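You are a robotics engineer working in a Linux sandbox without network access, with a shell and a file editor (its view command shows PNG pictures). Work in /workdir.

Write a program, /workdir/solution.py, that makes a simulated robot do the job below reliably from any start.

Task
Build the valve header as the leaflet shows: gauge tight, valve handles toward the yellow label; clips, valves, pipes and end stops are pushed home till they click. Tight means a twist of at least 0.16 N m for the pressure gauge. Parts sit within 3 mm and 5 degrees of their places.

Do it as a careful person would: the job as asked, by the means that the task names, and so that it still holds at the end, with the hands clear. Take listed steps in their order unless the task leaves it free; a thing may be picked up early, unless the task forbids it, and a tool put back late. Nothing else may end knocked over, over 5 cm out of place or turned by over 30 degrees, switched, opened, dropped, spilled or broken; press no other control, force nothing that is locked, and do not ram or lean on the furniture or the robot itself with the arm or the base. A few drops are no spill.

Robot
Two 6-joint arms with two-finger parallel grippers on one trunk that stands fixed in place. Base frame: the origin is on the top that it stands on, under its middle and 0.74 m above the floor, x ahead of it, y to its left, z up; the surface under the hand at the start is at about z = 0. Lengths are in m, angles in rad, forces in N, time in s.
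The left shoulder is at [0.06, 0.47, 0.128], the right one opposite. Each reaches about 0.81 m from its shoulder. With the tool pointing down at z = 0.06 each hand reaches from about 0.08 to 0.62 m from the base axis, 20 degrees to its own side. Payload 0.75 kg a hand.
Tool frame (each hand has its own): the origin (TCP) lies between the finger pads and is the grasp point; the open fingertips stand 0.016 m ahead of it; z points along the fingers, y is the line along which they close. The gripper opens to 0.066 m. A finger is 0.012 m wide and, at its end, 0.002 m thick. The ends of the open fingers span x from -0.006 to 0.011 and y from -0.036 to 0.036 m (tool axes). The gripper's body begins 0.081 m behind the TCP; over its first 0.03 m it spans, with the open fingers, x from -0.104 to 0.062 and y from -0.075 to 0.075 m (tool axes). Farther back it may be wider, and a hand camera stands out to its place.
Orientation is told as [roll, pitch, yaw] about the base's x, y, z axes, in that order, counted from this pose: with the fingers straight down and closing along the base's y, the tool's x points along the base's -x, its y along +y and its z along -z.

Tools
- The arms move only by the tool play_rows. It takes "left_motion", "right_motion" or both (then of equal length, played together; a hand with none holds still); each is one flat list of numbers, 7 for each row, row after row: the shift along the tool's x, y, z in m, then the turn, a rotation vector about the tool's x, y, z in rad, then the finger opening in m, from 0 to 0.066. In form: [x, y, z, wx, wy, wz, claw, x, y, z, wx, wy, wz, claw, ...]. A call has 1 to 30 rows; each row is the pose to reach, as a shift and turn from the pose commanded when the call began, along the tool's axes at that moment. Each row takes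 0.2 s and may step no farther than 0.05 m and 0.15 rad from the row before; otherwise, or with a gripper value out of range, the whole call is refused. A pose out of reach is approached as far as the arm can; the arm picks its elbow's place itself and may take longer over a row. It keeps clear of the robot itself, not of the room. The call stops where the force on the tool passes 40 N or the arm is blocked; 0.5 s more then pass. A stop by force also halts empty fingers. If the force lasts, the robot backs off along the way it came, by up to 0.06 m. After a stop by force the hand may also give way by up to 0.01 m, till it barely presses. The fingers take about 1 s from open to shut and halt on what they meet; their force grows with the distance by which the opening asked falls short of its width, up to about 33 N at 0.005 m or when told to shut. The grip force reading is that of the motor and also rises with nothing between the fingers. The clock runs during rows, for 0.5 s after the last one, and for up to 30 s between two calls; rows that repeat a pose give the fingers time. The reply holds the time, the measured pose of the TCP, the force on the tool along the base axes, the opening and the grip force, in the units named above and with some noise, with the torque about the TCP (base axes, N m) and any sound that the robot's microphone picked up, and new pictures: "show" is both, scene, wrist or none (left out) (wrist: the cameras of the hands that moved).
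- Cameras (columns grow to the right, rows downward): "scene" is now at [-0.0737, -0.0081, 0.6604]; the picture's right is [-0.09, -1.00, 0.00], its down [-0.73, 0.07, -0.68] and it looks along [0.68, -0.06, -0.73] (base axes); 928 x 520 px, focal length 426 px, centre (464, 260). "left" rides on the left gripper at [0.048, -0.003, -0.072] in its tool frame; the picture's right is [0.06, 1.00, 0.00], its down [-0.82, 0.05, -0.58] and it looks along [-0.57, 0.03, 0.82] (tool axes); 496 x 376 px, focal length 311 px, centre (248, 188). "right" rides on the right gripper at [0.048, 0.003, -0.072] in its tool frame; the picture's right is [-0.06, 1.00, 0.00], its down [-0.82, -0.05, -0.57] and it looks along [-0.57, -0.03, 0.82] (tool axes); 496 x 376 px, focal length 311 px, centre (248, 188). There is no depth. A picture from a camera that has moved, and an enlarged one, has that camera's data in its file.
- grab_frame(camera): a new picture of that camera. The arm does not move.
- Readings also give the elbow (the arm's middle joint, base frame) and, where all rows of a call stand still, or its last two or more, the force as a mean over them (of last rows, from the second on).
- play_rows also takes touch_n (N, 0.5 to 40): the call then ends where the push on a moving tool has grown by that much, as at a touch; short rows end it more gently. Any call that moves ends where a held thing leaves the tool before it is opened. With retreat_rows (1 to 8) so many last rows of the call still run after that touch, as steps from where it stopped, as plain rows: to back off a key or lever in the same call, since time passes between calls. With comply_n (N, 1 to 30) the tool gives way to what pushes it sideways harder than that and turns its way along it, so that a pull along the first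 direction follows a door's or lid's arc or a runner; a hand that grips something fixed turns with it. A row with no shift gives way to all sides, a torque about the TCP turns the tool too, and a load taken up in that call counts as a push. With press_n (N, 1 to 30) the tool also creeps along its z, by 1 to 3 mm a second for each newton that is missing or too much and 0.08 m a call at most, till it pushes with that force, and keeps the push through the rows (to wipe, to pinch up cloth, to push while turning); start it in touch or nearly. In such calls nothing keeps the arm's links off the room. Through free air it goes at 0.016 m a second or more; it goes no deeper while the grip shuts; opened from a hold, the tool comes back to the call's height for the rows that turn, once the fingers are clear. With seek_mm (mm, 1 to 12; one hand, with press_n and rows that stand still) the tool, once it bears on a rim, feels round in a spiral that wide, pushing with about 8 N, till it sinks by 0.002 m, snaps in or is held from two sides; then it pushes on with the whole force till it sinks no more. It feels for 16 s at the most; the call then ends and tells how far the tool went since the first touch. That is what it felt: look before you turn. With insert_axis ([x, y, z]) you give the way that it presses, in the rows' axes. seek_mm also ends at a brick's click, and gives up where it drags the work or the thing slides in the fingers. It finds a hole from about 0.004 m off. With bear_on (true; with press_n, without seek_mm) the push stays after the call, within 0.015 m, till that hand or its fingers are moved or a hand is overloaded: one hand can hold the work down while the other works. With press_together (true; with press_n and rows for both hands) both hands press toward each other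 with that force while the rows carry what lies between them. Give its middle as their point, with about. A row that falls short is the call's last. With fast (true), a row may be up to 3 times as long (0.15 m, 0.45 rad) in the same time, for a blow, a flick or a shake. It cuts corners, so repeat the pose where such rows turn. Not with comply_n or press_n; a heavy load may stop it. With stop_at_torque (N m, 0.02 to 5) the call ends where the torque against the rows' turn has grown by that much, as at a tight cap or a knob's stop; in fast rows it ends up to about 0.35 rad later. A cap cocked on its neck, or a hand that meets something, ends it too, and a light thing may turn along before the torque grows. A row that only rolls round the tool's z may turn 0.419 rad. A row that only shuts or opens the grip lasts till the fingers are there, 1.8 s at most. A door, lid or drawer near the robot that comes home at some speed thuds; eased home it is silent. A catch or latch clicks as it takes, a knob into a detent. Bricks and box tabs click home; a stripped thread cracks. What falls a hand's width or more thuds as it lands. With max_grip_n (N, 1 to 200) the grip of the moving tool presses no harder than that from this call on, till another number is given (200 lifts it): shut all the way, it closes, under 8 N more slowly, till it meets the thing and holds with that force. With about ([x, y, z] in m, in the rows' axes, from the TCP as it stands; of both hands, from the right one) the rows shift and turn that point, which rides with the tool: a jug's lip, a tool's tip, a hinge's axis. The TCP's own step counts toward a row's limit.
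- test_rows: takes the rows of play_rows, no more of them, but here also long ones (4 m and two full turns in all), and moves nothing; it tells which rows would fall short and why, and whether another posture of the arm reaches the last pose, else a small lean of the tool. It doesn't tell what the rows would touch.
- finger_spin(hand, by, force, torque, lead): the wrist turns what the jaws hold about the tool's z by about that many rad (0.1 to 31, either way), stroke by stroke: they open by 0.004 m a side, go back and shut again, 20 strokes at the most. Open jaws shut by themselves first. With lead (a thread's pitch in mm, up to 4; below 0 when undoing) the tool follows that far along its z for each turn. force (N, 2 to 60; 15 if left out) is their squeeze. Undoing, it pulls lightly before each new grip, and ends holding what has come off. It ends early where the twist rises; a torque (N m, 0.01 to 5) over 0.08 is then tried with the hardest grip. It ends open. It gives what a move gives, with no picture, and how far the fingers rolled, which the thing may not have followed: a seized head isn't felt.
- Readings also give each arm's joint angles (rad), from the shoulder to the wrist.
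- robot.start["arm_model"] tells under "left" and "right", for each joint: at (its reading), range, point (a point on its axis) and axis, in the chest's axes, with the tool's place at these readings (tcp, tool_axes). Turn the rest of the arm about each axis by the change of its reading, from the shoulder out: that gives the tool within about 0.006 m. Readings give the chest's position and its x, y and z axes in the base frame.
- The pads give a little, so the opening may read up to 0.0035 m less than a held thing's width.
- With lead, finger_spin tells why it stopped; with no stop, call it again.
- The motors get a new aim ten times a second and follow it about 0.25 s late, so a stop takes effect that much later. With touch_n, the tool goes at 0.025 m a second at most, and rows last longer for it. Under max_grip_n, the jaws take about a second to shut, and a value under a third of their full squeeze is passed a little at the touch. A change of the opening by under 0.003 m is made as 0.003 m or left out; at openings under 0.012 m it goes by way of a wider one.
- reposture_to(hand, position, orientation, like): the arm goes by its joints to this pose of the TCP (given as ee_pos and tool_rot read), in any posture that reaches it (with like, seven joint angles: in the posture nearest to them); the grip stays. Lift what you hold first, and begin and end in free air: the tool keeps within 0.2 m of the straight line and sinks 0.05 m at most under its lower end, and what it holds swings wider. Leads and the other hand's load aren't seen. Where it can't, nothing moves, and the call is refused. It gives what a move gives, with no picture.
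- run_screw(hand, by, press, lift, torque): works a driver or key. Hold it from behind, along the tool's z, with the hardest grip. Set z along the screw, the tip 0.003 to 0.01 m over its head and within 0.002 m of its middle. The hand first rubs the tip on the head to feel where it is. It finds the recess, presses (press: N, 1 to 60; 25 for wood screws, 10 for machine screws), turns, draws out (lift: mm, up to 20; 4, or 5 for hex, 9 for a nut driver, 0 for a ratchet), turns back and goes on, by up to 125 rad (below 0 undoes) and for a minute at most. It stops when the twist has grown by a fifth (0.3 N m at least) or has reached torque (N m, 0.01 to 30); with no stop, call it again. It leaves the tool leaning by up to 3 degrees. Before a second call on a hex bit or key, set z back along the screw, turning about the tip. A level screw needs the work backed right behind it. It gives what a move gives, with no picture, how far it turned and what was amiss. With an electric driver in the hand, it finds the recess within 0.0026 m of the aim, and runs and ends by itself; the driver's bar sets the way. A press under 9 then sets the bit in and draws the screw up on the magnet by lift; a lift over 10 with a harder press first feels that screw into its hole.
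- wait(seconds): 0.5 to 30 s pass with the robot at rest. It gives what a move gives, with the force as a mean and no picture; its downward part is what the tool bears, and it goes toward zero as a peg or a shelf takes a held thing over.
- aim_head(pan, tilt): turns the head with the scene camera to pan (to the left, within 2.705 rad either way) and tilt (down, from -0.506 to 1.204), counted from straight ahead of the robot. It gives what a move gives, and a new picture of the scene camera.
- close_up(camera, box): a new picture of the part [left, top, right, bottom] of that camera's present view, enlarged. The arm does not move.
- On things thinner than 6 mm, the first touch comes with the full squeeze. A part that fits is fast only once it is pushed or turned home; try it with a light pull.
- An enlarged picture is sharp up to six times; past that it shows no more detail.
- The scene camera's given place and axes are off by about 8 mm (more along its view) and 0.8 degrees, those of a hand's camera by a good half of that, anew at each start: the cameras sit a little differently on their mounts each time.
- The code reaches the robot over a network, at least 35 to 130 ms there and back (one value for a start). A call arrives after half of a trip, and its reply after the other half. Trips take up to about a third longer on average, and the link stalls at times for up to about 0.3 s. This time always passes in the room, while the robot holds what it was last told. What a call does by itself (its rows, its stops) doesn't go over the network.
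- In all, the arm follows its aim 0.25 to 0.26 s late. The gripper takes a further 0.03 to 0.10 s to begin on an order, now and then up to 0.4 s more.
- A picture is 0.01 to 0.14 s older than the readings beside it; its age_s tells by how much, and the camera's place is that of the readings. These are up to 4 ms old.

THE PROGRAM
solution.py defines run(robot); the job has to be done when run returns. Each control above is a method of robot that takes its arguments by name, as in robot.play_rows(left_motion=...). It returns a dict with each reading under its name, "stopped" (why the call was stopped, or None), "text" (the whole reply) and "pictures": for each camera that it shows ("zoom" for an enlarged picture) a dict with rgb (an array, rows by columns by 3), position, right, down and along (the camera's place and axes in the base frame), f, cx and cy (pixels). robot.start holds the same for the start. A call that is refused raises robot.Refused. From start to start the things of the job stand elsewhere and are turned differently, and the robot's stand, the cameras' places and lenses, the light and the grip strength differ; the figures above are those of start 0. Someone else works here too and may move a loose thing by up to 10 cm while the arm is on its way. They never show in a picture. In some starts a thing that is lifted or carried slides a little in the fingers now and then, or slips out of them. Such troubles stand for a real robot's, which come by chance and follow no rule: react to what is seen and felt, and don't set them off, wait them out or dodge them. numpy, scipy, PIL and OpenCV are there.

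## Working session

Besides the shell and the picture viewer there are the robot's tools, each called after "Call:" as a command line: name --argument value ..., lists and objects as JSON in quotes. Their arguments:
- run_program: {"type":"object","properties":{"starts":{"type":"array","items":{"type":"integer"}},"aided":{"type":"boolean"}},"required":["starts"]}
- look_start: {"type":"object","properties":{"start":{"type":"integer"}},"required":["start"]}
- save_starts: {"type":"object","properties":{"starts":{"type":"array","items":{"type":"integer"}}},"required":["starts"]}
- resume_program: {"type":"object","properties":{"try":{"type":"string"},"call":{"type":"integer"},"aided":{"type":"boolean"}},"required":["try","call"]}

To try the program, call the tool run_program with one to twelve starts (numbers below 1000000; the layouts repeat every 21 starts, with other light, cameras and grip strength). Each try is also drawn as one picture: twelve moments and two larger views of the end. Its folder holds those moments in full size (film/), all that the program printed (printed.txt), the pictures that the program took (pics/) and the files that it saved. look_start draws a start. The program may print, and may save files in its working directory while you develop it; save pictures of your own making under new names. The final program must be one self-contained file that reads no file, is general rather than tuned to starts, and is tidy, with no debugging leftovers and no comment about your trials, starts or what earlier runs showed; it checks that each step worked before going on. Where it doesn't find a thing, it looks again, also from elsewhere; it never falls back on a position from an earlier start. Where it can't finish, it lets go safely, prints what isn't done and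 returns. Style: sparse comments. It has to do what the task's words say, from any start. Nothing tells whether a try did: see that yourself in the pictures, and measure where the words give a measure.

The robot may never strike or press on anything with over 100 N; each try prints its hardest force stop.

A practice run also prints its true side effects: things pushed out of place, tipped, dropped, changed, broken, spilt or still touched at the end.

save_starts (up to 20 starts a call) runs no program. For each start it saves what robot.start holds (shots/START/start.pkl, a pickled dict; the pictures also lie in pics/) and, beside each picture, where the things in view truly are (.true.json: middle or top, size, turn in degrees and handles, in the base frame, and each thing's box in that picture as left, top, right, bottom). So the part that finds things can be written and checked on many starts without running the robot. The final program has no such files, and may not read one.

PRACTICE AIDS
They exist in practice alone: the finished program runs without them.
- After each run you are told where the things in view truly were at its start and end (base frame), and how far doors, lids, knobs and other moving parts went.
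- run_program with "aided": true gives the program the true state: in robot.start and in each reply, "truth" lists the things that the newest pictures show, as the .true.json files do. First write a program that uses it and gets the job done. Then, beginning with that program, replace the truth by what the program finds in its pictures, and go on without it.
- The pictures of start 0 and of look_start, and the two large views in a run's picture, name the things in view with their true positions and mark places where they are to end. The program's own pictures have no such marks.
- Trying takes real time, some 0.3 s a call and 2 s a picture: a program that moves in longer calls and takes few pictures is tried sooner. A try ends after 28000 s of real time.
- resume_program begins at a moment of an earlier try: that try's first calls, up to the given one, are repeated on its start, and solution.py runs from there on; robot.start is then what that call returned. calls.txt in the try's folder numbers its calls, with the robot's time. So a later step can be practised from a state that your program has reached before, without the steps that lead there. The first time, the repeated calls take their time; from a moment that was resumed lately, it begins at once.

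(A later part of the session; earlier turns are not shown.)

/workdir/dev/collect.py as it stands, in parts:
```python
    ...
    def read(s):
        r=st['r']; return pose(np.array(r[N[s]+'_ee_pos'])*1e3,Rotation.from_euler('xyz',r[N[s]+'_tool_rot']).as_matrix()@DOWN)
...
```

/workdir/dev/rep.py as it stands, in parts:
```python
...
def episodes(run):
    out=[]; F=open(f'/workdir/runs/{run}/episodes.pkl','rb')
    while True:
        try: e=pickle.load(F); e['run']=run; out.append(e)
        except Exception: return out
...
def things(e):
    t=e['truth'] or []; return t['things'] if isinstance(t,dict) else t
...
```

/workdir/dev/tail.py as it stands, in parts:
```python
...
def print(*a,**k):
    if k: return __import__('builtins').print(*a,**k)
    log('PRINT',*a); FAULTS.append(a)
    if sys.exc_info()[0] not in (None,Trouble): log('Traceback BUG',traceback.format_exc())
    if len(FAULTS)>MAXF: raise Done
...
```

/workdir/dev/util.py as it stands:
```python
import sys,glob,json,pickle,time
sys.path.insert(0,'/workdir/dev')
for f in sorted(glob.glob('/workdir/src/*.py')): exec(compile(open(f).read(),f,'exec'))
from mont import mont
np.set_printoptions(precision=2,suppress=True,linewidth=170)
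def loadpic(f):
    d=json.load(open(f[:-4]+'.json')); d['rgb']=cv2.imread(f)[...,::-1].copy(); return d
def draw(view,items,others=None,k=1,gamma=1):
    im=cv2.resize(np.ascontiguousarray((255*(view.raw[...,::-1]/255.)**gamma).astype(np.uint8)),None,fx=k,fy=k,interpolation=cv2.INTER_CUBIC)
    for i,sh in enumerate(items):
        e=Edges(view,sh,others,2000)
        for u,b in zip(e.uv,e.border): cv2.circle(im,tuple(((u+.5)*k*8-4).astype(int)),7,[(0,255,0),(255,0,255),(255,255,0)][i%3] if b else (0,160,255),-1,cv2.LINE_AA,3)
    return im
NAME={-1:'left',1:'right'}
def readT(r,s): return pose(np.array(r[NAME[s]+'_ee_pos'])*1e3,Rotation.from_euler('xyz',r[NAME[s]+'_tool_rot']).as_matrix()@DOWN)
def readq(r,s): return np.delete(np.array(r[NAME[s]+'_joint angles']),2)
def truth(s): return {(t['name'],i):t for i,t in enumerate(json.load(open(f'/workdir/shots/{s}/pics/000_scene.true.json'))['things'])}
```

Call:
run_program --starts '[1061,221,300,301,302,303,304,306]' --aided true

```text
start 1061: the program ran to its end; ended at 1571 s after 878 calls; force stops 0; side effects: none; picture: runs/068_start1061/film.png
truly, at the start (base frame, m): brass header middle [0.575, 0.041, 0.039], turned 90.0 degrees; saddle clip middle [0.628, -0.052, 0.024], turned -66.0 degrees; saddle clip middle [0.621, 0.339, 0.024], turned -77.0 degrees; pressure gauge middle [0.538, 0.333, 0.025], turned 28.0 degrees; red push-fit valve middle [0.602, -0.174, 0.024], turned 118.0 degrees; white push-fit valve middle [0.48, -0.161, 0.024], turned 126.0 degrees; blue push-fit valve middle [0.328, -0.076, 0.024], turned -155.0 degrees; red pipe length middle [0.52, 0.285, 0.057], turned 90.0 degrees; white pipe length middle [0.445, 0.285, 0.057], turned 90.0 degrees; blue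 pipe length middle [0.37, 0.285, 0.057], turned 90.0 degrees; red end stop middle [0.611, -0.265, 0.025], turned 134.0 degrees; white end stop middle [0.512, 0.412, 0.011], turned -117.0 degrees; blue end stop middle [0.301, -0.275, 0.011], turned 138.0 degrees; leaflet middle [0.172, 0.04, 0.133], turned 90.0 degrees; header mount middle [0.425, 0.05, 0.042], turned 90.0 degrees; valve header board middle [0.485, 0.05, 0.016], turned 90.0 degrees
truly, at the end (base frame, m): brass header middle [0.424, 0.042, 0.066], turned 90.0 degrees; saddle clip middle [0.424, -0.074, 0.068], turned -89.0 degrees; saddle clip middle [0.424, 0.176, 0.068], turned -90.0 degrees; pressure gauge middle [0.423, 0.137, 0.107], turned 87.0 degrees; red push-fit valve middle [0.431, -0.027, 0.105], turned 90.0 degrees; white push-fit valve middle [0.431, 0.028, 0.105], turned 90.0 degrees; blue push-fit valve middle [0.431, 0.083, 0.105], turned 89.0 degrees; red pipe length middle [0.424, -0.027, 0.16], turned 119.0 degrees; white pipe length middle [0.424, 0.028, 0.16], turned 44.0 degrees; blue pipe length middle [0.424, 0.083, 0.16], turned -165.0 degrees; red end stop middle [0.424, -0.027, 0.198], turned 162.0 degrees; white end stop middle [0.424, 0.028, 0.198], turned 23.0 degrees; blue end stop middle [0.424, 0.083, 0.198], turned -150.0 degrees; scrap tray middle [0.3, 0.495, 0.013], turned 90.0 degrees

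start 221: the program ran to its end; ended at 1273 s after 718 calls; force stops 0; side effects: none; picture: runs/068_start221/film.png
truly, at the start (base frame, m): brass header middle [0.575, 0.041, 0.039], turned 90.0 degrees; saddle clip middle [0.628, -0.052, 0.024], turned -66.0 degrees; saddle clip middle [0.621, 0.339, 0.024], turned -77.0 degrees; pressure gauge middle [0.538, 0.333, 0.025], turned 28.0 degrees; red push-fit valve middle [0.602, -0.174, 0.024], turned 118.0 degrees; white push-fit valve middle [0.48, -0.161, 0.024], turned 126.0 degrees; blue push-fit valve middle [0.328, -0.076, 0.024], turned -155.0 degrees; red pipe length middle [0.52, 0.285, 0.057], turned 90.0 degrees; white pipe length middle [0.445, 0.285, 0.057], turned 90.0 degrees; blue pipe length middle [0.37, 0.285, 0.057], turned 90.0 degrees; red end stop middle [0.611, -0.265, 0.025], turned 134.0 degrees; white end stop middle [0.512, 0.412, 0.011], turned -117.0 degrees; blue end stop middle [0.301, -0.275, 0.011], turned 138.0 degrees; leaflet middle [0.172, 0.04, 0.133], turned 90.0 degrees; header mount middle [0.425, 0.05, 0.042], turned 90.0 degrees; valve header board middle [0.485, 0.05, 0.016], turned 90.0 degrees
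truly, at the end (base frame, m): brass header middle [0.423, 0.042, 0.066], turned 90.0 degrees; saddle clip middle [0.424, -0.074, 0.068], turned 90.0 degrees; saddle clip middle [0.424, 0.176, 0.068], turned -90.0 degrees; pressure gauge middle [0.423, 0.137, 0.107], turned 91.0 degrees; red push-fit valve middle [0.43, -0.027, 0.105], turned 91.0 degrees; white push-fit valve middle [0.43, 0.029, 0.105], turned 91.0 degrees; blue push-fit valve middle [0.43, 0.083, 0.105], turned 88.0 degrees; red pipe length middle [0.423, -0.027, 0.16], turned 119.0 degrees; white pipe length middle [0.423, 0.028, 0.16], turned 149.0 degrees; blue pipe length middle [0.423, 0.083, 0.16], turned -165.0 degrees; red end stop middle [0.423, -0.028, 0.198], turned 180.0 degrees; white end stop middle [0.424, 0.028, 0.198], turned -91.0 degrees; blue end stop middle [0.423, 0.083, 0.198], turned -148.0 degrees; scrap tray middle [0.3, 0.495, 0.013], turned 90.0 degrees

start 300: the program ran to its end; ended at 1145 s after 674 calls; force stops 0; side effects: none; picture: runs/068_start300/film.png
truly, at the start (base frame, m): brass header middle [0.612, -0.021, 0.039], turned -71.0 degrees; saddle clip middle [0.48, -0.338, 0.024], turned -6.0 degrees; saddle clip middle [0.369, 0.25, 0.024], turned -40.0 degrees; pressure gauge middle [0.579, 0.245, 0.025], turned -124.0 degrees; red push-fit valve middle [0.64, -0.354, 0.024], turned 6.0 degrees; white push-fit valve middle [0.436, -0.314, 0.024], turned 103.0 degrees; blue push-fit valve middle [0.309, -0.241, 0.02], turned 142.0 degrees; red pipe length middle [0.52, 0.185, 0.057], turned 90.0 degrees; white pipe length middle [0.445, 0.185, 0.057], turned 90.0 degrees; blue pipe length middle [0.37, 0.185, 0.057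], turned 90.0 degrees; red end stop middle [0.561, -0.38, 0.025], turned 157.0 degrees; white end stop middle [0.53, 0.337, 0.011], turned 172.0 degrees; blue end stop middle [0.357, -0.426, 0.011], turned 57.0 degrees; leaflet middle [0.166, -0.066, 0.133], turned 91.0 degrees; header mount middle [0.425, -0.05, 0.042], turned 90.0 degrees; valve header board middle [0.485, -0.05, 0.016], turned 90.0 degrees
truly, at the end (base frame, m): brass header middle [0.424, -0.058, 0.066], turned 90.0 degrees; saddle clip middle [0.424, -0.174, 0.068], turned 91.0 degrees; saddle clip middle [0.424, 0.076, 0.068], turned -90.0 degrees; pressure gauge middle [0.423, 0.037, 0.107], turned 91.0 degrees; red push-fit valve middle [0.431, -0.127, 0.105], turned 91.0 degrees; white push-fit valve middle [0.43, -0.072, 0.105], turned 89.0 degrees; blue push-fit valve middle [0.431, -0.017, 0.105], turned 91.0 degrees; red pipe length middle [0.423, -0.126, 0.161], turned 119.0 degrees; white pipe length middle [0.423, -0.071, 0.161], turned 135.0 degrees; blue pipe length middle [0.424, -0.017, 0.16], turned 149.0 degrees; red end stop middle [0.423, -0.126, 0.198], turned -160.0 degrees; white end stop middle [0.423, -0.07, 0.198], turned 154.0 degrees; blue end stop middle [0.424, -0.017, 0.198], turned -18.0 degrees; scrap tray middle [0.3, 0.395, 0.013], turned 90.0 degrees

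start 301: the program ran to its end; ended at 1085 s after 630 calls; force stops 0; side effects: none; picture: runs/068_start301/film.png
truly, at the start (base frame, m): brass header middle [0.575, 0.041, 0.039], turned 90.0 degrees; saddle clip middle [0.631, 0.023, 0.024], turned -148.0 degrees; saddle clip middle [0.542, 0.342, 0.024], turned -68.0 degrees; pressure gauge middle [0.6, 0.36, 0.049], turned 90.0 degrees; red push-fit valve middle [0.522, -0.081, 0.024], turned 134.0 degrees; white push-fit valve middle [0.462, -0.255, 0.024], turned -157.0 degrees; blue push-fit valve middle [0.329, -0.136, 0.024], turned -170.0 degrees; red pipe length middle [0.52, 0.285, 0.057], turned 90.0 degrees; white pipe length middle [0.445, 0.285, 0.057], turned 90.0 degrees; blue pipe length middle [0.37, 0.285, 0.057], turned 90.0 degrees; red end stop middle [0.368, -0.379, 0.012], turned 167.0 degrees; white end stop middle [0.47, 0.389, 0.025], turned -104.0 degrees; blue end stop middle [0.344, -0.357, 0.011], turned -168.0 degrees; leaflet middle [0.19, 0.029, 0.133], turned 89.0 degrees; header mount middle [0.425, 0.05, 0.042], turned 90.0 degrees; valve header board middle [0.485, 0.05, 0.016], turned 90.0 degrees
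truly, at the end (base frame, m): brass header middle [0.423, 0.042, 0.066], turned 90.0 degrees; saddle clip middle [0.424, -0.074, 0.068], turned -90.0 degrees; saddle clip middle [0.423, 0.176, 0.068], turned -90.0 degrees; pressure gauge middle [0.423, 0.137, 0.107], turned 90.0 degrees; red push-fit valve middle [0.431, -0.027, 0.105], turned 89.0 degrees; white push-fit valve middle [0.43, 0.029, 0.105], turned 90.0 degrees; blue push-fit valve middle [0.43, 0.083, 0.105], turned 90.0 degrees; red pipe length middle [0.424, -0.027, 0.16], turned 120.0 degrees; white pipe length middle [0.423, 0.029, 0.16], turned 151.0 degrees; blue pipe length middle [0.422, 0.082, 0.16], turned -164.0 degrees; red end stop middle [0.424, -0.027, 0.198], turned 145.0 degrees; white end stop middle [0.423, 0.029, 0.198], turned -149.0 degrees; blue end stop middle [0.422, 0.082, 0.198], turned -63.0 degrees; scrap tray middle [0.3, 0.495, 0.013], turned 90.0 degrees

start 302: the program ran to its end; ended at 784 s after 350 calls; force stops 0; side effects: none; picture: runs/068_start302/film.png
truly, at the start (base frame, m): brass header middle [0.575, 0.041, 0.039], turned 90.0 degrees; saddle clip middle [0.594, -0.251, 0.024], turned 176.0 degrees; saddle clip middle [0.567, 0.255, 0.024], turned -136.0 degrees; pressure gauge middle [0.629, 0.338, 0.025], turned -42.0 degrees; red push-fit valve middle [0.465, -0.234, 0.024], turned -92.0 degrees; white push-fit valve middle [0.625, -0.164, 0.024], turned -180.0 degrees; blue push-fit valve middle [0.332, -0.026, 0.024], turned 78.0 degrees; red pipe length middle [0.52, 0.285, 0.057], turned 90.0 degrees; white pipe length middle [0.445, 0.285, 0.057], turned 90.0 degrees; blue pipe length middle [0.37, 0.285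, 0.057], turned 90.0 degrees; red end stop middle [0.521, -0.336, 0.011], turned -3.0 degrees; white end stop middle [0.391, 0.392, 0.025], turned -123.0 degrees; blue end stop middle [0.609, -0.312, 0.011], turned -119.0 degrees; leaflet middle [0.172, 0.031, 0.133], turned 90.0 degrees; header mount middle [0.425, 0.05, 0.042], turned 90.0 degrees; valve header board middle [0.485, 0.05, 0.016], turned 90.0 degrees
truly, at the end (base frame, m): brass header middle [0.472, 0.075, 0.055], turned 90.0 degrees; saddle clip middle [0.594, -0.251, 0.024], turned 177.0 degrees; saddle clip middle [0.596, 0.454, 0.01], turned 44.0 degrees; pressure gauge middle [0.629, 0.338, 0.025], turned -42.0 degrees; red push-fit valve middle [0.465, -0.234, 0.024], turned -92.0 degrees; white push-fit valve middle [0.625, -0.164, 0.024], turned -180.0 degrees; blue push-fit valve middle [0.332, -0.026, 0.024], turned 78.0 degrees; red pipe length middle [0.539, 0.472, 0.043], turned 105.0 degrees; white pipe length middle [0.436, 0.472, 0.043], turned 105.0 degrees; blue pipe length middle [0.37, 0.285, 0.057], turned 90.0 degrees; red end stop middle [0.521, -0.336, 0.011], turned -3.0 degrees; white end stop middle [0.391, 0.392, 0.025], turned -123.0 degrees; blue end stop middle [0.609, -0.312, 0.011], turned -119.0 degrees; scrap tray middle [0.3, 0.495, 0.013], turned 90.0 degrees; header mount middle [0.425, 0.05, 0.042], turned 90.0 degrees; valve header board middle [0.485, 0.05, 0.016], turned 90.0 degrees

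start 303: the program ran to its end; ended at 1282 s after 727 calls; force stops 0; side effects: none; picture: runs/068_start303/film.png
truly, at the start (base frame, m): brass header middle [0.575, 0.041, 0.039], turned 90.0 degrees; saddle clip middle [0.629, -0.025, 0.024], turned 75.0 degrees; saddle clip middle [0.52, 0.179, 0.024], turned -150.0 degrees; pressure gauge middle [0.57, 0.3, 0.025], turned 107.0 degrees; red push-fit valve middle [0.621, -0.248, 0.024], turned -136.0 degrees; white push-fit valve middle [0.466, -0.235, 0.024], turned -63.0 degrees; blue push-fit valve middle [0.364, -0.211, 0.024], turned 75.0 degrees; red pipe length middle [0.52, 0.285, 0.057], turned 90.0 degrees; white pipe length middle [0.445, 0.285, 0.057], turned 90.0 degrees; blue pipe length middle [0.37, 0.285, 0.057], turned 90.0 degrees; red end stop middle [0.677, -0.085, 0.011], turned 165.0 degrees; white end stop middle [0.497, 0.422, 0.011], turned -18.0 degrees; blue end stop middle [0.487, -0.314, 0.011], turned -172.0 degrees; leaflet middle [0.175, 0.009, 0.133], turned 89.0 degrees; header mount middle [0.425, 0.05, 0.042], turned 90.0 degrees; valve header board middle [0.485, 0.05, 0.016], turned 90.0 degrees
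truly, at the end (base frame, m): brass header middle [0.424, 0.041, 0.066], turned 90.0 degrees; saddle clip middle [0.424, -0.075, 0.068], turned 90.0 degrees; saddle clip middle [0.424, 0.175, 0.068], turned -90.0 degrees; pressure gauge middle [0.423, 0.136, 0.107], turned 90.0 degrees; red push-fit valve middle [0.431, -0.028, 0.105], turned 91.0 degrees; white push-fit valve middle [0.431, 0.027, 0.105], turned 90.0 degrees; blue push-fit valve middle [0.431, 0.083, 0.105], turned 92.0 degrees; red pipe length middle [0.424, -0.028, 0.16], turned 75.0 degrees; white pipe length middle [0.424, 0.027, 0.16], turned 151.0 degrees; blue pipe length middle [0.424, 0.083, 0.16], turned -164.0 degrees; red end stop middle [0.424, -0.028, 0.198], turned 165.0 degrees; white end stop middle [0.424, 0.027, 0.198], turned 11.0 degrees; blue end stop middle [0.424, 0.083, 0.198], turned 176.0 degrees; scrap tray middle [0.3, 0.495, 0.013], turned 90.0 degrees

start 304: the program ran to its end; ended at 1249 s after 712 calls; force stops 0; side effects: none; picture: runs/068_start304/film.png
truly, at the start (base frame, m): brass header middle [0.629, -0.014, 0.039], turned -99.0 degrees; saddle clip middle [0.452, -0.242, 0.024], turned -57.0 degrees; saddle clip middle [0.599, 0.246, 0.024], turned 175.0 degrees; pressure gauge middle [0.585, 0.19, 0.025], turned -117.0 degrees; red push-fit valve middle [0.387, -0.255, 0.024], turned -75.0 degrees; white push-fit valve middle [0.561, -0.248, 0.024], turned 127.0 degrees; blue push-fit valve middle [0.331, -0.124, 0.024], turned 80.0 degrees; white pipe length middle [0.445, 0.285, 0.057], turned 90.0 degrees; blue pipe length middle [0.37, 0.285, 0.057], turned 90.0 degrees; red end stop middle [0.445, -0.313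, 0.011], turned -26.0 degrees; white end stop middle [0.53, 0.378, 0.025], turned -107.0 degrees; blue end stop middle [0.253, -0.349, 0.012], turned -41.0 degrees; leaflet middle [0.173, 0.05, 0.133], turned 93.0 degrees; header mount middle [0.425, 0.05, 0.042], turned 90.0 degrees; valve header board middle [0.485, 0.05, 0.016], turned 90.0 degrees; scrap tray middle [0.3, 0.495, 0.013], turned 90.0 degrees
truly, at the end (base frame, m): brass header middle [0.425, 0.042, 0.066], turned 90.0 degrees; saddle clip middle [0.424, -0.074, 0.068], turned 90.0 degrees; saddle clip middle [0.425, 0.176, 0.068], turned 90.0 degrees; pressure gauge middle [0.425, 0.137, 0.107], turned 90.0 degrees; red push-fit valve middle [0.431, -0.027, 0.105], turned 89.0 degrees; white push-fit valve middle [0.431, 0.029, 0.105], turned 91.0 degrees; blue push-fit valve middle [0.432, 0.083, 0.105], turned 91.0 degrees; red pipe length middle [0.424, -0.026, 0.16], turned 120.0 degrees; white pipe length middle [0.424, 0.029, 0.16], turned 150.0 degrees; blue pipe length middle [0.425, 0.083, 0.16], turned -165.0 degrees; red end stop middle [0.424, -0.026, 0.198], turned -42.0 degrees; white end stop middle [0.424, 0.029, 0.198], turned -90.0 degrees; blue end stop middle [0.425, 0.083, 0.198], turned -146.0 degrees; scrap tray middle [0.3, 0.495, 0.013], turned 90.0 degrees

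start 306: the program ran to its end; ended at 1210 s after 704 calls; force stops 0; side effects: none; picture: runs/068_start306/film.png
truly, at the start (base frame, m): brass header middle [0.615, -0.001, 0.039], turned -97.0 degrees; saddle clip middle [0.621, -0.244, 0.024], turned -169.0 degrees; saddle clip middle [0.6, 0.19, 0.024], turned 90.0 degrees; pressure gauge middle [0.635, 0.252, 0.025], turned -42.0 degrees; red push-fit valve middle [0.515, -0.311, 0.025], turned 82.0 degrees; white push-fit valve middle [0.515, -0.242, 0.024], turned -119.0 degrees; blue push-fit valve middle [0.344, -0.251, 0.024], turned -155.0 degrees; red pipe length middle [0.52, 0.185, 0.057], turned 90.0 degrees; white pipe length middle [0.445, 0.185, 0.057], turned 90.0 degrees; blue pipe length middle [0.37, 0.185, 0.057], turned 90.0 degrees; red end stop middle [0.671, -0.313, 0.011], turned -117.0 degrees; white end stop middle [0.526, 0.237, 0.025], turned 19.0 degrees; blue end stop middle [0.539, -0.374, 0.025], turned -83.0 degrees; leaflet middle [0.187, -0.023, 0.133], turned 87.0 degrees; header mount middle [0.425, -0.05, 0.042], turned 90.0 degrees; valve header board middle [0.485, -0.05, 0.016], turned 90.0 degrees
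truly, at the end (base frame, m): brass header middle [0.423, -0.057, 0.066], turned 90.0 degrees; saddle clip middle [0.424, -0.174, 0.068], turned -90.0 degrees; saddle clip middle [0.424, 0.076, 0.068], turned 90.0 degrees; pressure gauge middle [0.423, 0.038, 0.107], turned 91.0 degrees; red push-fit valve middle [0.431, -0.126, 0.105], turned 88.0 degrees; white push-fit valve middle [0.43, -0.071, 0.105], turned 90.0 degrees; blue push-fit valve middle [0.43, -0.016, 0.105], turned 90.0 degrees; red pipe length middle [0.424, -0.126, 0.16], turned 150.0 degrees; white pipe length middle [0.424, -0.07, 0.161], turned 135.0 degrees; blue pipe length middle [0.423, -0.017, 0.16], turned 164.0 degrees; red end stop middle [0.424, -0.126, 0.198], turned -59.0 degrees; white end stop middle [0.424, -0.07, 0.198], turned 19.0 degrees; blue end stop middle [0.422, -0.018, 0.198], turned -20.0 degrees; scrap tray middle [0.3, 0.395, 0.013], turned 90.0 degrees
```

```bash
cd /workdir && W=170 dev/F 068 | cut -c1-240
```

```text
== 068_start1061 [878] END t=1569 real=2396 robot=1919
[796] PRINT white stop: the white stop does not lie as thought
taps: he2 fc3 sc3 ga1 bv2 wv1 rv2 rp1 wp1 bp1 rs3 ws1 bs1 
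== 068_start221 [718] END t=1272 real=1892 robot=1563
[50] PRINT header: the header is not to be seen
[405] PRINT white valve: the white valve is not to be seen
[415] PRINT white valve: the white valve is not to be seen
taps: he1 fc1 sc1 ga1 bv1 wv1 rv1 rp1 wp1 bp1 rs3 ws1 bs4 
== 068_start300 [674] END t=1144 real=1767 robot=1495
[54] PRINT header: the header is not to be seen
[205]    ! play_rows  ['heard: pop, pop']
taps: he1 fc1 sc1 ga3 bv1 wv1 rv2 rp1 wp1 bp1 rs1 ws2 bs1 
== 068_start301 [630] END t=1083 real=1671 robot=1388
taps: he1 fc1 sc1 ga1 bv1 wv1 rv1 rp1 wp1 bp1 rs1 ws1 bs3 
== 068_start302 [350] END t=784 real=1049 robot=642
[61] PRINT header: stopped in row 9 (left hand): the held thing left the tool; the commanded pose is now the measured one
[125] PRINT header: the header cannot be taken as it lies
[144] PRINT header: the header is not to be seen
[180] PRINT header: the header is not to be found
[186] PRINT header: the header cannot be taken as it lies
[224] PRINT header: the header is not to be found
[230] PRINT header: the header cannot be taken as it lies
[268] PRINT header: the header is not to be found
[274] PRINT header: the header cannot be taken as it lies
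[311] PRINT header: the header is not to be found
[317] PRINT header: the header cannot be taken as it lies
[322] PRINT header: the header cannot be taken as it lies
[350] PRINT header: the header is not to be seen
[350] DONE
taps: 
== 068_start303 [727] END t=1281 real=1859 robot=1541
[52] PRINT header: the header does not lie as thought
[116] PRINT first clip: it does not come up
[502] PRINT red pipe: the red pipe does not lie as thought
[697] NOTE feel blue stop False 4
taps: he1 fc1 sc1 ga3 bv4 wv2 rv1 rp1 wp1 bp1 rs1 ws1 bs4! bs1 
== 068_start304 [712] END t=1248 real=1941 robot=1639
[138] PRINT first clip: the first clip is not to be seen
[680] NOTE feel blue stop False 4
taps: he1 fc1 sc3 ga2 bv1 wv3 rv1 rp1 wp1 bp1 rs1 ws1 bs4! bs3 
== 068_start306 [704] END t=1209 real=1907 robot=1608
[58]    ! play_rows stopped in row 7 (right hand): the held thing left the tool; the commanded pose is now the measured one []
[58] PRINT header: it slipped out of the fingers
[678] NOTE feel blue stop False 4
taps: he1 fc1 sc2 ga1 bv1 wv1 rv1 rp1 wp1 bp1 rs1 ws1 bs4! bs2 
```

View /workdir/runs/068_start302/film.png

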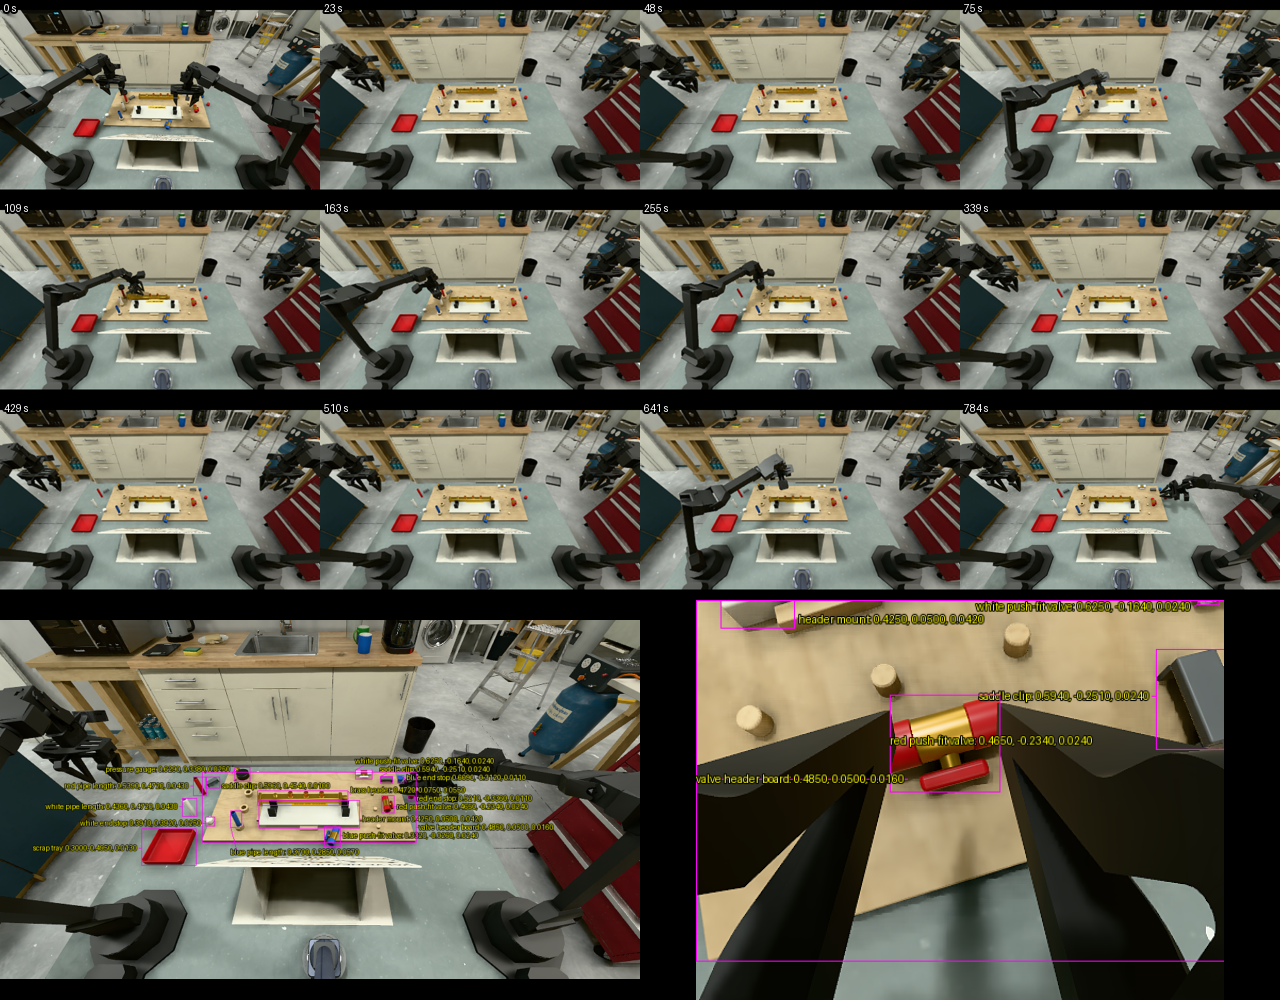

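```bash
cd /workdir && awk -F'[][]' '$2>=44 && $2<=235' runs/068_start302/log.txt | grep -v "slide\|jaws\|locate\|bear" | cut -c1-200 | head -90; sed -n 120,357p src/g_plan.py
```

```text
[50]   inspect header 3 None (array([508.5,  91.8,  30.8]), array([ 0.,  0., 10.]))
[50] plan header left w 25.4 firm True cost 3.5 z [-0.1 -5.6 -8.3] at [508.5  91.8  30.8] False 1s
[53]   spot header [ 2.2  1.  -0.9][-0.2 -0.1 -0. ]
[56]   spot header [-0.2 -0.5 -1.2][ 0.4 -0.1  0.1]
[60]   grip 0.32 w25.8 [ 0.5 -0.4 -0.2][-0.1 -0.  -0.3] true[512.  99.  72.] 90.0 0
[60]  put True [425.   37.5  57.5] z [-0.  -5.5 -8.3] 0s
[61]    ! play_rows stopped in row 9 (left hand): the held thing left the tool; the commanded pose is now the measured one []
[61] PRINT header: stopped in row 9 (left hand): the held thing left the tool; the commanded pose is now the measured one
[69]   inspect header 2 None (array([472.9,  71.7,  45.6]), array([10., -0.,  0.]))
[69] plan white pipe left w 16 firm True cost 0.0 z [  0.  -0. -10.] at [446.2 272.3  56.5] False 33s
[72]   spot white pipe [ 0.3 -0.2 -0.6][-0.2 -0.3  0.3]
[75]   spot white pipe [-0.2  0.2 -0.4][-0.1  0.  -0. ]
[79]   grip 0.27 w14.6 [ 0.5 -0.2 -0.2][ 0.5 -0.8 -0. ] true[444. 283.  87.] 90.0 0
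[79]  put True [440.2 459.8   0.1] z [  0.1  -0.2 -10. ] 0s
[81]   grip 0.29 w14.6 [-0.2  0.   0.1][-0.1 -0.  -0. ] true[438. 469.  74.] 105.0 1
[87] plan red pipe left w 16 firm True cost 0.0 z [  0.  -0. -10.] at [521.2 271.9  56.5] False 28s
[90]   spot red pipe [-1.   0.8 -2.3][ 0.  -0.2  0.3]
[93]   spot red pipe [0.1 0.3 0.3][0.1 0.1 0. ]
[97]   grip 0.29 w14.6 [ 1.4 -0.1 -1. ][ 0.1 -0.   0. ] true[520. 284.  87.] 90.0 0
[97]  put True [540.  460.1   0. ] z [  0.   0. -10.] 0s
[99]   grip 0.42 w14.6 [-0.5  0.   0.3][-0.2 -0.  -0. ] true[537. 472.  73.] 105.0 0
[105] plan first clip left w 45.0 firm True cost 2.5 z [ 1.5  1.4 -9.8] at [567.5 241.4  26.3] False 12s
[109]   spot first clip [-0.  -0.6 -0.5][-0.6  0.7  0.3]
[112]   spot first clip [-0.2 -0.6 -2.3][ 0.1  0.1 -0.1]
[116]   grip 0.22 w44.5 [1.5 0.  0.1][ 0.2 -0.  -0.1] true[571. 253.  45.] -135.0 0
[116]  put True [600.  439.9   0.2] z [-1.5 -1.4 -9.8] 0s
[119]   grip 0.39 w44.5 [ 0.7  0.  -1.9][-0.1  0.   0.2] true[598. 450.  38.] 44.0 1
[125] PRINT header: the header cannot be taken as it lies
[131]   inspect header 3 None False
[134]   inspect header 1 None False
[138]   inspect header 1 left False
[141]   inspect header 1 left (array([467.6, 275.1,  47. ]), array([-0. , -0.1, 10. ]))
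[141] plan header left w 25.4 firm True cost 1.0 z [-0.2  3.9 -9.2] at [467.6 275.1  47. ] False 1s
[144]   spot header False
[144] PRINT header: the header is not to be seen
[150]   inspect header 3 None False
[153]   inspect header 1 None False
[155]   inspect header 0 left False
[157]   inspect header 0 left False
[159]   inspect header 0 left False
[161]   inspect header 0 left False
[164]   inspect header 1 left False
[166]   inspect header 0 left False
[168]   inspect header 0 left False
[170]   inspect header 0 left False
[174]   inspect header 0 right False
[176]   inspect header 0 right False
[178]   inspect header 0 right False
[180]   inspect header 0 right False
[180] PRINT header: the header is not to be found
[186]   inspect header 3 None (array([472.9,  71.7,  45.6]), array([10., -0.,  0.]))
[186] PRINT header: the header cannot be taken as it lies
[191]   inspect header 3 None False
[194]   inspect header 1 None False
[197]   inspect header 0 left False
[200]   inspect header 1 left False
[202]   inspect header 0 left False
[204]   inspect header 0 left False
[207]   inspect header 1 left False
[210]   inspect header 1 left False
[212]   inspect header 0 left False
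[214]   inspect header 0 left False
[218]   inspect header 0 right False
[220]   inspect header 0 right False
[222]   inspect header 0 right False
[224]   inspect header 0 right False
[224] PRINT header: the header is not to be found
[230]   inspect header 3 None (array([471.2,  69.1,  47. ]), array([10. , -0.3, -0.1]))
[230] PRINT header: the header cannot be taken as it lies
[235]   inspect header 3 None False
    while way[0]:
        way.insert(0, before[way[0]])
    return shifts[free][way], cost[way] / 80


Plan = namedtuple('Plan', 'cost part hand grip width firm way', defaults=(None,) * 6)


class Planner:
    """Finds the grips, and the places to put a part down between them, that bring it to a goal."""

    def __init__(self, bench, hands, part, goals, extra=()):
        self.bench, self.hands, self.part = bench, hands, part
        self.obstacles = bench.shape(part)
        self.grips = part.grips = getattr(part, 'grips', None) or Grips(part)
        self.goals, self.extra = goals, list(extra)
        self.finish = np.min([self.table(T, True) for T in goals], 0) + np.where(self.grips.firm, 0, np.inf)
        self.places = None
        self.own = np.array([self.grips.cost + 2 * self.alike(hand, self.grips.T, part.used).max(1) for hand in hands])

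    @staticmethod
    def alike(hand, tools, earlier):
        """How often the hand has been at about each of these poses before."""
        near = lambda T: np.linalg.norm((tools - T)[..., :3, :] / [1, 1, 1, 40], axis=(-1, -2))
        return sum((np.exp(-(near(T) / .5) ** 2) for side, T in earlier if side == hand.side), np.zeros(tools.shape[:-2]))

    def rate(self, hand, tools, widths, exact, level=0., purpose=PLACE, margin=0.):
        """Cost of holding the part, and of coming and going, with each of these tool poses."""
        cost = np.full(len(tools), np.inf)
        i = np.flatnonzero(tools[:, 2, 2] < .3)
        poses = np.array([tools[i], tools[i] @ pose(-BACK * Z), pose(lift_of(self.part) * Z) @ tools[i]])
        q, room = hand.solve(poses)
        room = np.where(np.abs(q - q[0]).max((0, 2)) < 1, room.min(0), -1)
        if self.part.weight > HEAVY and purpose != SLIDE:
            room = np.minimum(room - .15 * (purpose == PLACE), (hand.strength - hand.strain(q[2])) / 100)
            room = np.minimum(room, q[::2, :, 2].min(0) - BENT + .2 * (purpose == LIFT))
        keep = np.flatnonzero(room > 0)
        opening = np.minimum(widths[i[keep]] + SNUG, OPEN)
        gaps = (hand_points(poses[0, keep], opening)[..., 2] - (RADII + WARY)[:len(HAND)]).min(1, initial=99) - level
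        keep, opening, gaps = keep[gaps > -1], opening[gaps > -1], gaps[gaps > -1]
        if exact and len(keep):
            path = np.array([q[0, keep] + s * (q[n, keep] - q[0, keep]) for n, s in ((1, 0), (1, .2), (1, .5), (1, 1), (2, 1))])
            gaps = clearance(self.obstacles, hand.points(path, opening), RADII + WARY, 6).min(0)
        i, room, lean = i[keep], room[keep], np.arccos(-tools[i[keep], 2, 2])
        tight = 2 * ramp(gaps, 3, 0) + 6 * ramp(gaps, 0, -2)
        cost[i] = np.where(gaps > -2, tight + 4 * ramp(room, .4, 0) ** 2 + margin * ramp(room, .14, .04) + .7 * lean ** 2, np.inf)
        cost[i] += 4 * ramp(q[0, keep, 2], .85, .35) ** 2
        if purpose != PLACE:
            cost += 4 * ramp(tools[:, 2, :3] @ hand.lens[:3, 2], -.65, -.1)
        else:
            cost[i] += 3 * ramp(q[0, keep, 2], 1.15, .7)
        return cost

    def costs(self, hand, T, exact, purpose):
        g = self.grips
        level = 0 if exact else apply(T, self.part.skin)[:, 2].min()
        tools, widths = (T @ g.T).reshape(-1, 4, 4), np.repeat(g.width, g.T.shape[1])
        margin = 8 if purpose == PLACE else 4
        batches = [self.rate(hand, tools[i:i + 1600], widths[i:i + 1600], exact, level, purpose, margin) for i in range(0, len(tools), 1600)]
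        return np.concatenate(batches).reshape(g.T.shape[:2])

    def table(self, T, exact):
        return np.array([self.costs(hand, T, exact, PLACE).min(1) for hand in self.hands])

    def free_places(self):
        part, out = self.part, list(self.extra)
        tall = self.obstacles.only(self.obstacles.hulls()[..., 2].max(1) > BOARD_TOP + 3)
        for spot in free_spots(self.bench, part):
            for rest in part.lying(15 if part.kind in ('valve', 'header') else 30, True):
                T = shifted(rest, spot)
                stays = rest[2, 2] > .9 or part.kind != 'header'
                if stays and tall.distance(apply(T, part.skin[::3])).min() > 8 and not self.bench.straddles(part, T):
                    out.append(T)
        return out

    def survey_places(self):
        if self.places is None:
            self.places = self.free_places()
            self.exact = np.zeros(len(self.places), bool)
            self.tables = np.array([self.table(T, False) for T in self.places]).reshape(-1, *self.finish.shape)
            self.toll = REGRIP + np.array([self.risk(T) for T in self.places])

    def risk(self, T):
        """What speaks against leaving the part like this: it may roll, topple or catch."""
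        part, upright = self.part, abs(T[2, 2]) > .9
        if part.kind == 'clip':
            return 12 if abs(T[2, 0]) > .9 else 0 if upright else 2
        return 3 * (part.round and not upright) + 1.5 * (upright and part.radius > 30) + 6 * (part.foot(T) > RAISED)

    def onward(self):
        """The cost from each place on, and from each grip on."""
        held = self.finish + self.own
        lying = np.full(len(self.places), np.inf)
        for _ in range(3 * bool(self.places)):
            lying = (self.tables + held).min((1, 2)) + self.toll
            held = np.minimum(self.finish, (self.tables + lying[:, None, None]).min(0)) + self.own
        return lying, held

    def confirmed(self, place, lying, held):
        """Checks the places of the best plan from this place on for obstacles; true if all had been checked."""
        for _ in range(4):
            if not self.exact[place]:
                self.tables[place], self.exact[place] = self.table(self.places[place], True), True
                return False
            h, c = np.unravel_index((self.tables[place] + held).argmin(), held.shape)
            via = self.tables[:, h, c] + lying
            if self.finish[h, c] <= via.min():
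                break
            place = via.argmin()
        return True

    def first_grips(self, hand, T, load):
        return self.costs(hand, T, True, load) + 2.5 * self.alike(hand, T @ self.grips.T, self.part.failed)

    def lift(self, T):
        """The best plan for lifting the part from a pose."""
        g, first = self.grips, np.array([self.first_grips(hand, T, LIFT) for hand in self.hands])
        held = self.finish + self.own
        if np.isfinite(first.min()) and (first.min(2) + held).min() > REGRIP + 1:
            self.survey_places()
            while self.places:
                lying, held = self.onward()
                h, c = np.unravel_index((first.min(2) + held).argmin(), held.shape)
                via = self.tables[:, h, c] + lying
                if self.finish[h, c] <= via.min() or self.confirmed(via.argmin(), lying, held):
                    break
        total = first + held[..., None]
        h, c, t = np.unravel_index(total.argmin(), total.shape)
        return Plan(total.min(), self.part, self.hands[h], g.T[c, t], g.width[c], g.firm[c])

    def drag(self, hand):
        """The best plan that begins with this hand sliding the part toward its shoulder."""
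        g, part, plans = self.grips, self.part, []
        (way, toll), first = drag_way(self.bench, part, hand.side), self.first_grips(hand, part.T, SLIDE)
        far = stretch(hand.side, part.centre() + way)
        for c, t in np.argwhere(np.isfinite(first)):
            q, room = hand.solve(np.array([shifted(part.T @ g.T[c, t], v) for v in way]))
            gaps = clearance(self.obstacles, hand.points(q, g.width[c]), RADII + WARY, 1)
            n = np.logical_and.accumulate((room > min(room[0], .08) - .02) & (gaps > gaps[0] - 1)).sum()
            if far[n - 1] < far[0] - 12:
                plans.append(Plan(1 + first[c, t] / 2 + toll[n - 1], part, hand, g.T[c, t], g.width[c], False, way[1:n]))
        if not plans:
            return Plan(np.inf)
        best = min(plans, key=lambda plan: plan.cost + far[len(plan.way)] / 12)
        return best._replace(cost=best.cost + min(self.lift(shifted(part.T, best.way[-1])).cost, far[len(best.way)] / 20))

    def pick(self):
        slides = self.part.weight > HEAVY and self.part.foot(self.part.T) < RAISED
        return min([self.lift(self.part.T)] + [self.drag(hand) for hand in self.hands if slides], key=lambda plan: plan.cost)

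    def put(self, hand, firm):
        """Where to take the held part (back, if nowhere else), as which twin, and whether that is a goal."""
        def best(T, exact):
            poses = T @ self.part.twins
            level = 0 if exact else apply(T, self.part.skin)[:, 2].min()
            cost = self.rate(hand, poses @ hand.grip, np.full(len(poses), hand.width), exact, level)
            cost += .1 * np.abs(hand.solve(poses @ hand.grip)[0] - hand.q).max(1)
            return cost.min(), T, self.part.twins[cost.argmin()]

        cost, *goal = min((best(T, True) for T in self.goals), key=lambda b: b[0])
        cost += 0 if firm else np.inf
        if cost > REGRIP + 2:
            self.survey_places()
            found = [best(T, False) for T in self.places]
            checked = set()
            while self.places:
                lying, held = self.onward()
                via = np.array([f[0] for f in found]) + np.minimum(lying, 80)
                i = int(via.argmin())
                if not via[i] < cost:
                    break
                if i not in checked:
                    found[i] = best(self.places[i], True)
                    checked.add(i)
                elif self.confirmed(i, lying, held):
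                    return *found[i][1:], False
        return (*goal, True) if np.isfinite(cost) else (*best(self.part.T, False)[1:], False)


def route(hand, goal, obstacles, opening):
    """Joint angles along a free way to the goal, arched as high as it needs to be."""
    def gaps(path):
        P, n = hand.points(path, opening), len(HAND)
        least = np.minimum(clearance(obstacles, P[:, :n], (RADII + WARY)[:n]), clearance(obstacles, P[:, n:], RADII[n:]))
        if hand.held is None:
            return least
        T = hand.pose(path) @ inv(hand.grip)
        P = hand.held.skin[::3] @ np.swapaxes(T[:, :3, :3], 1, 2) + T[:, None, :3, 3]
        return np.minimum(least, clearance(obstacles, P, 1.))

    def levelled(path):
        """Keeps a heavy part from tilting on the way."""
        T = hand.pose(path)
        ups = T[:, :3, :3] @ hand.grip[2, :3]
        want = ups[0] + np.outer(np.linspace(0, 1, len(path)), ups[-1] - ups[0])
        q, room = hand.solve(np.array([nudged(A, 0, swing(a, b)) for A, a, b in zip(T, ups, want)]))
        return q if room.min() > -.03 and np.abs(np.diff(q, axis=0)).max() < .5 else path

    def spaced(corners, step):
        fine = np.concatenate([np.linspace(a, b, 30, endpoint=False) for a, b in zip(corners, corners[1:])] + [corners[-1:]])
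        fine = levelled(fine) if heavy else fine
        P = hand.points(fine, opening)[:, [0, len(HAND) - 4, len(HAND) - 1]]
        way = np.r_[0, np.cumsum(np.linalg.norm(np.diff(P, axis=0), axis=-1).max(1) + 1e-6)]
        at = np.linspace(0, way[-1], int(way[-1] / step) + 2)
        return np.array([np.interp(at, way, joint) for joint in fine.T]).T, at

    def ways():
        yield [start, goal]
        heights = [hand.pose(q)[2, 3] for q in (start, goal)]
        for top in np.arange(min(heights) + 25, 380, 25):
            a, b = (hand.raised(q, max(top - z, 15)) for q, z in zip((start, goal), heights))
            yield [start, a, b, goal]
            yield [start, a, (a + b) / 2 - [0, .25, 0, 0, 0, 0], b, goal]
        for n in range(200):
            if best[1] > -3 - n / 25:
                return
            a, b = (hand.raised(q, RNG.uniform(20, 200)) for q in (start, goal))
            via = [a + s * (b - a) + RNG.normal(size=6) * [.2, .2, .2, .3, .3, .5] - [0, .2, 0, 0, 0, 0]
                   for s in ((.5,), (.15, .85))[n % 2]]
            yield [start, a, *np.clip(via, LOW + [0, 0, .77, 0, 0, 0], HIGH), b, goal]

    start, heavy = hand.q, hand.load > HEAVY
    ends = np.minimum(gaps(np.array([start, goal])).min(), 6) - 3
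    best = -np.inf, -np.inf, None
    for corners in ways():
        path, at = spaced(corners, 12)
        margin = (gaps(path) - np.minimum(ends + np.minimum(at, at[-1] - at) / 5, 16)).min()
        best = max(best, (min(margin, 0) - at[-1] / 100, margin, corners), key=lambda b: b[0])
        if margin > 0:
            break
    path, _ = spaced(best[2], 8)
    if best[1] < -8 and gaps(path).min() < 0:
        raise Trouble('no free way')
    at, i = [], 0
    while i < len(path) - 1:
        i += int(np.clip(1 + min(i, len(path) - 1 - i) / 2.5, 1, 2 if heavy else 5 if hand.held is None else 4))
        at.append(min(i, len(path) - 1))
    return path[at]
```

```bash
cd /workdir && cat > /tmp/h1.py <<'E'
exec(open('/workdir/dev/rep.py').read())
run='068_start302'
for e in episodes(run):
    if 60<e['n']<145 and e['name'] in('survey','inspect'): print(e['n'],e['name'],[p['file'] for p in e['pics']], [ (t['centre'],t['yaw'],t['tilt']) for t in things(e) if 'brass' in t['name']])
E
python3 /tmp/h1.py; cd runs/068_start302; python3 ../../dev/mont.py /tmp/m.png 2 .8 p0068_zoom.png p0069_zoom.png p0137_left.png p0138_zoom.png p0155_left.png p0159_left.png
```

```text
69 survey ['p0066_zoom.png', 'p0067_zoom.png', 'p0068_zoom.png', 'p0069_zoom.png'] [([0.472, 0.075, 0.055], 90.0, 1)]
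134 survey ['p0127_zoom.png', 'p0128_zoom.png', 'p0129_zoom.png', 'p0130_zoom.png', 'p0131_zoom.png', 'p0132_zoom.png', 'p0133_zoom.png', 'p0134_zoom.png'] [([0.472, 0.075, 0.055], 90.0, 1)]
138 inspect ['p0138_zoom.png'] [([0.472, 0.075, 0.055], 90.0, 1)]
141 inspect ['p0141_zoom.png'] [([0.472, 0.075, 0.055], 90.0, 1)]
```

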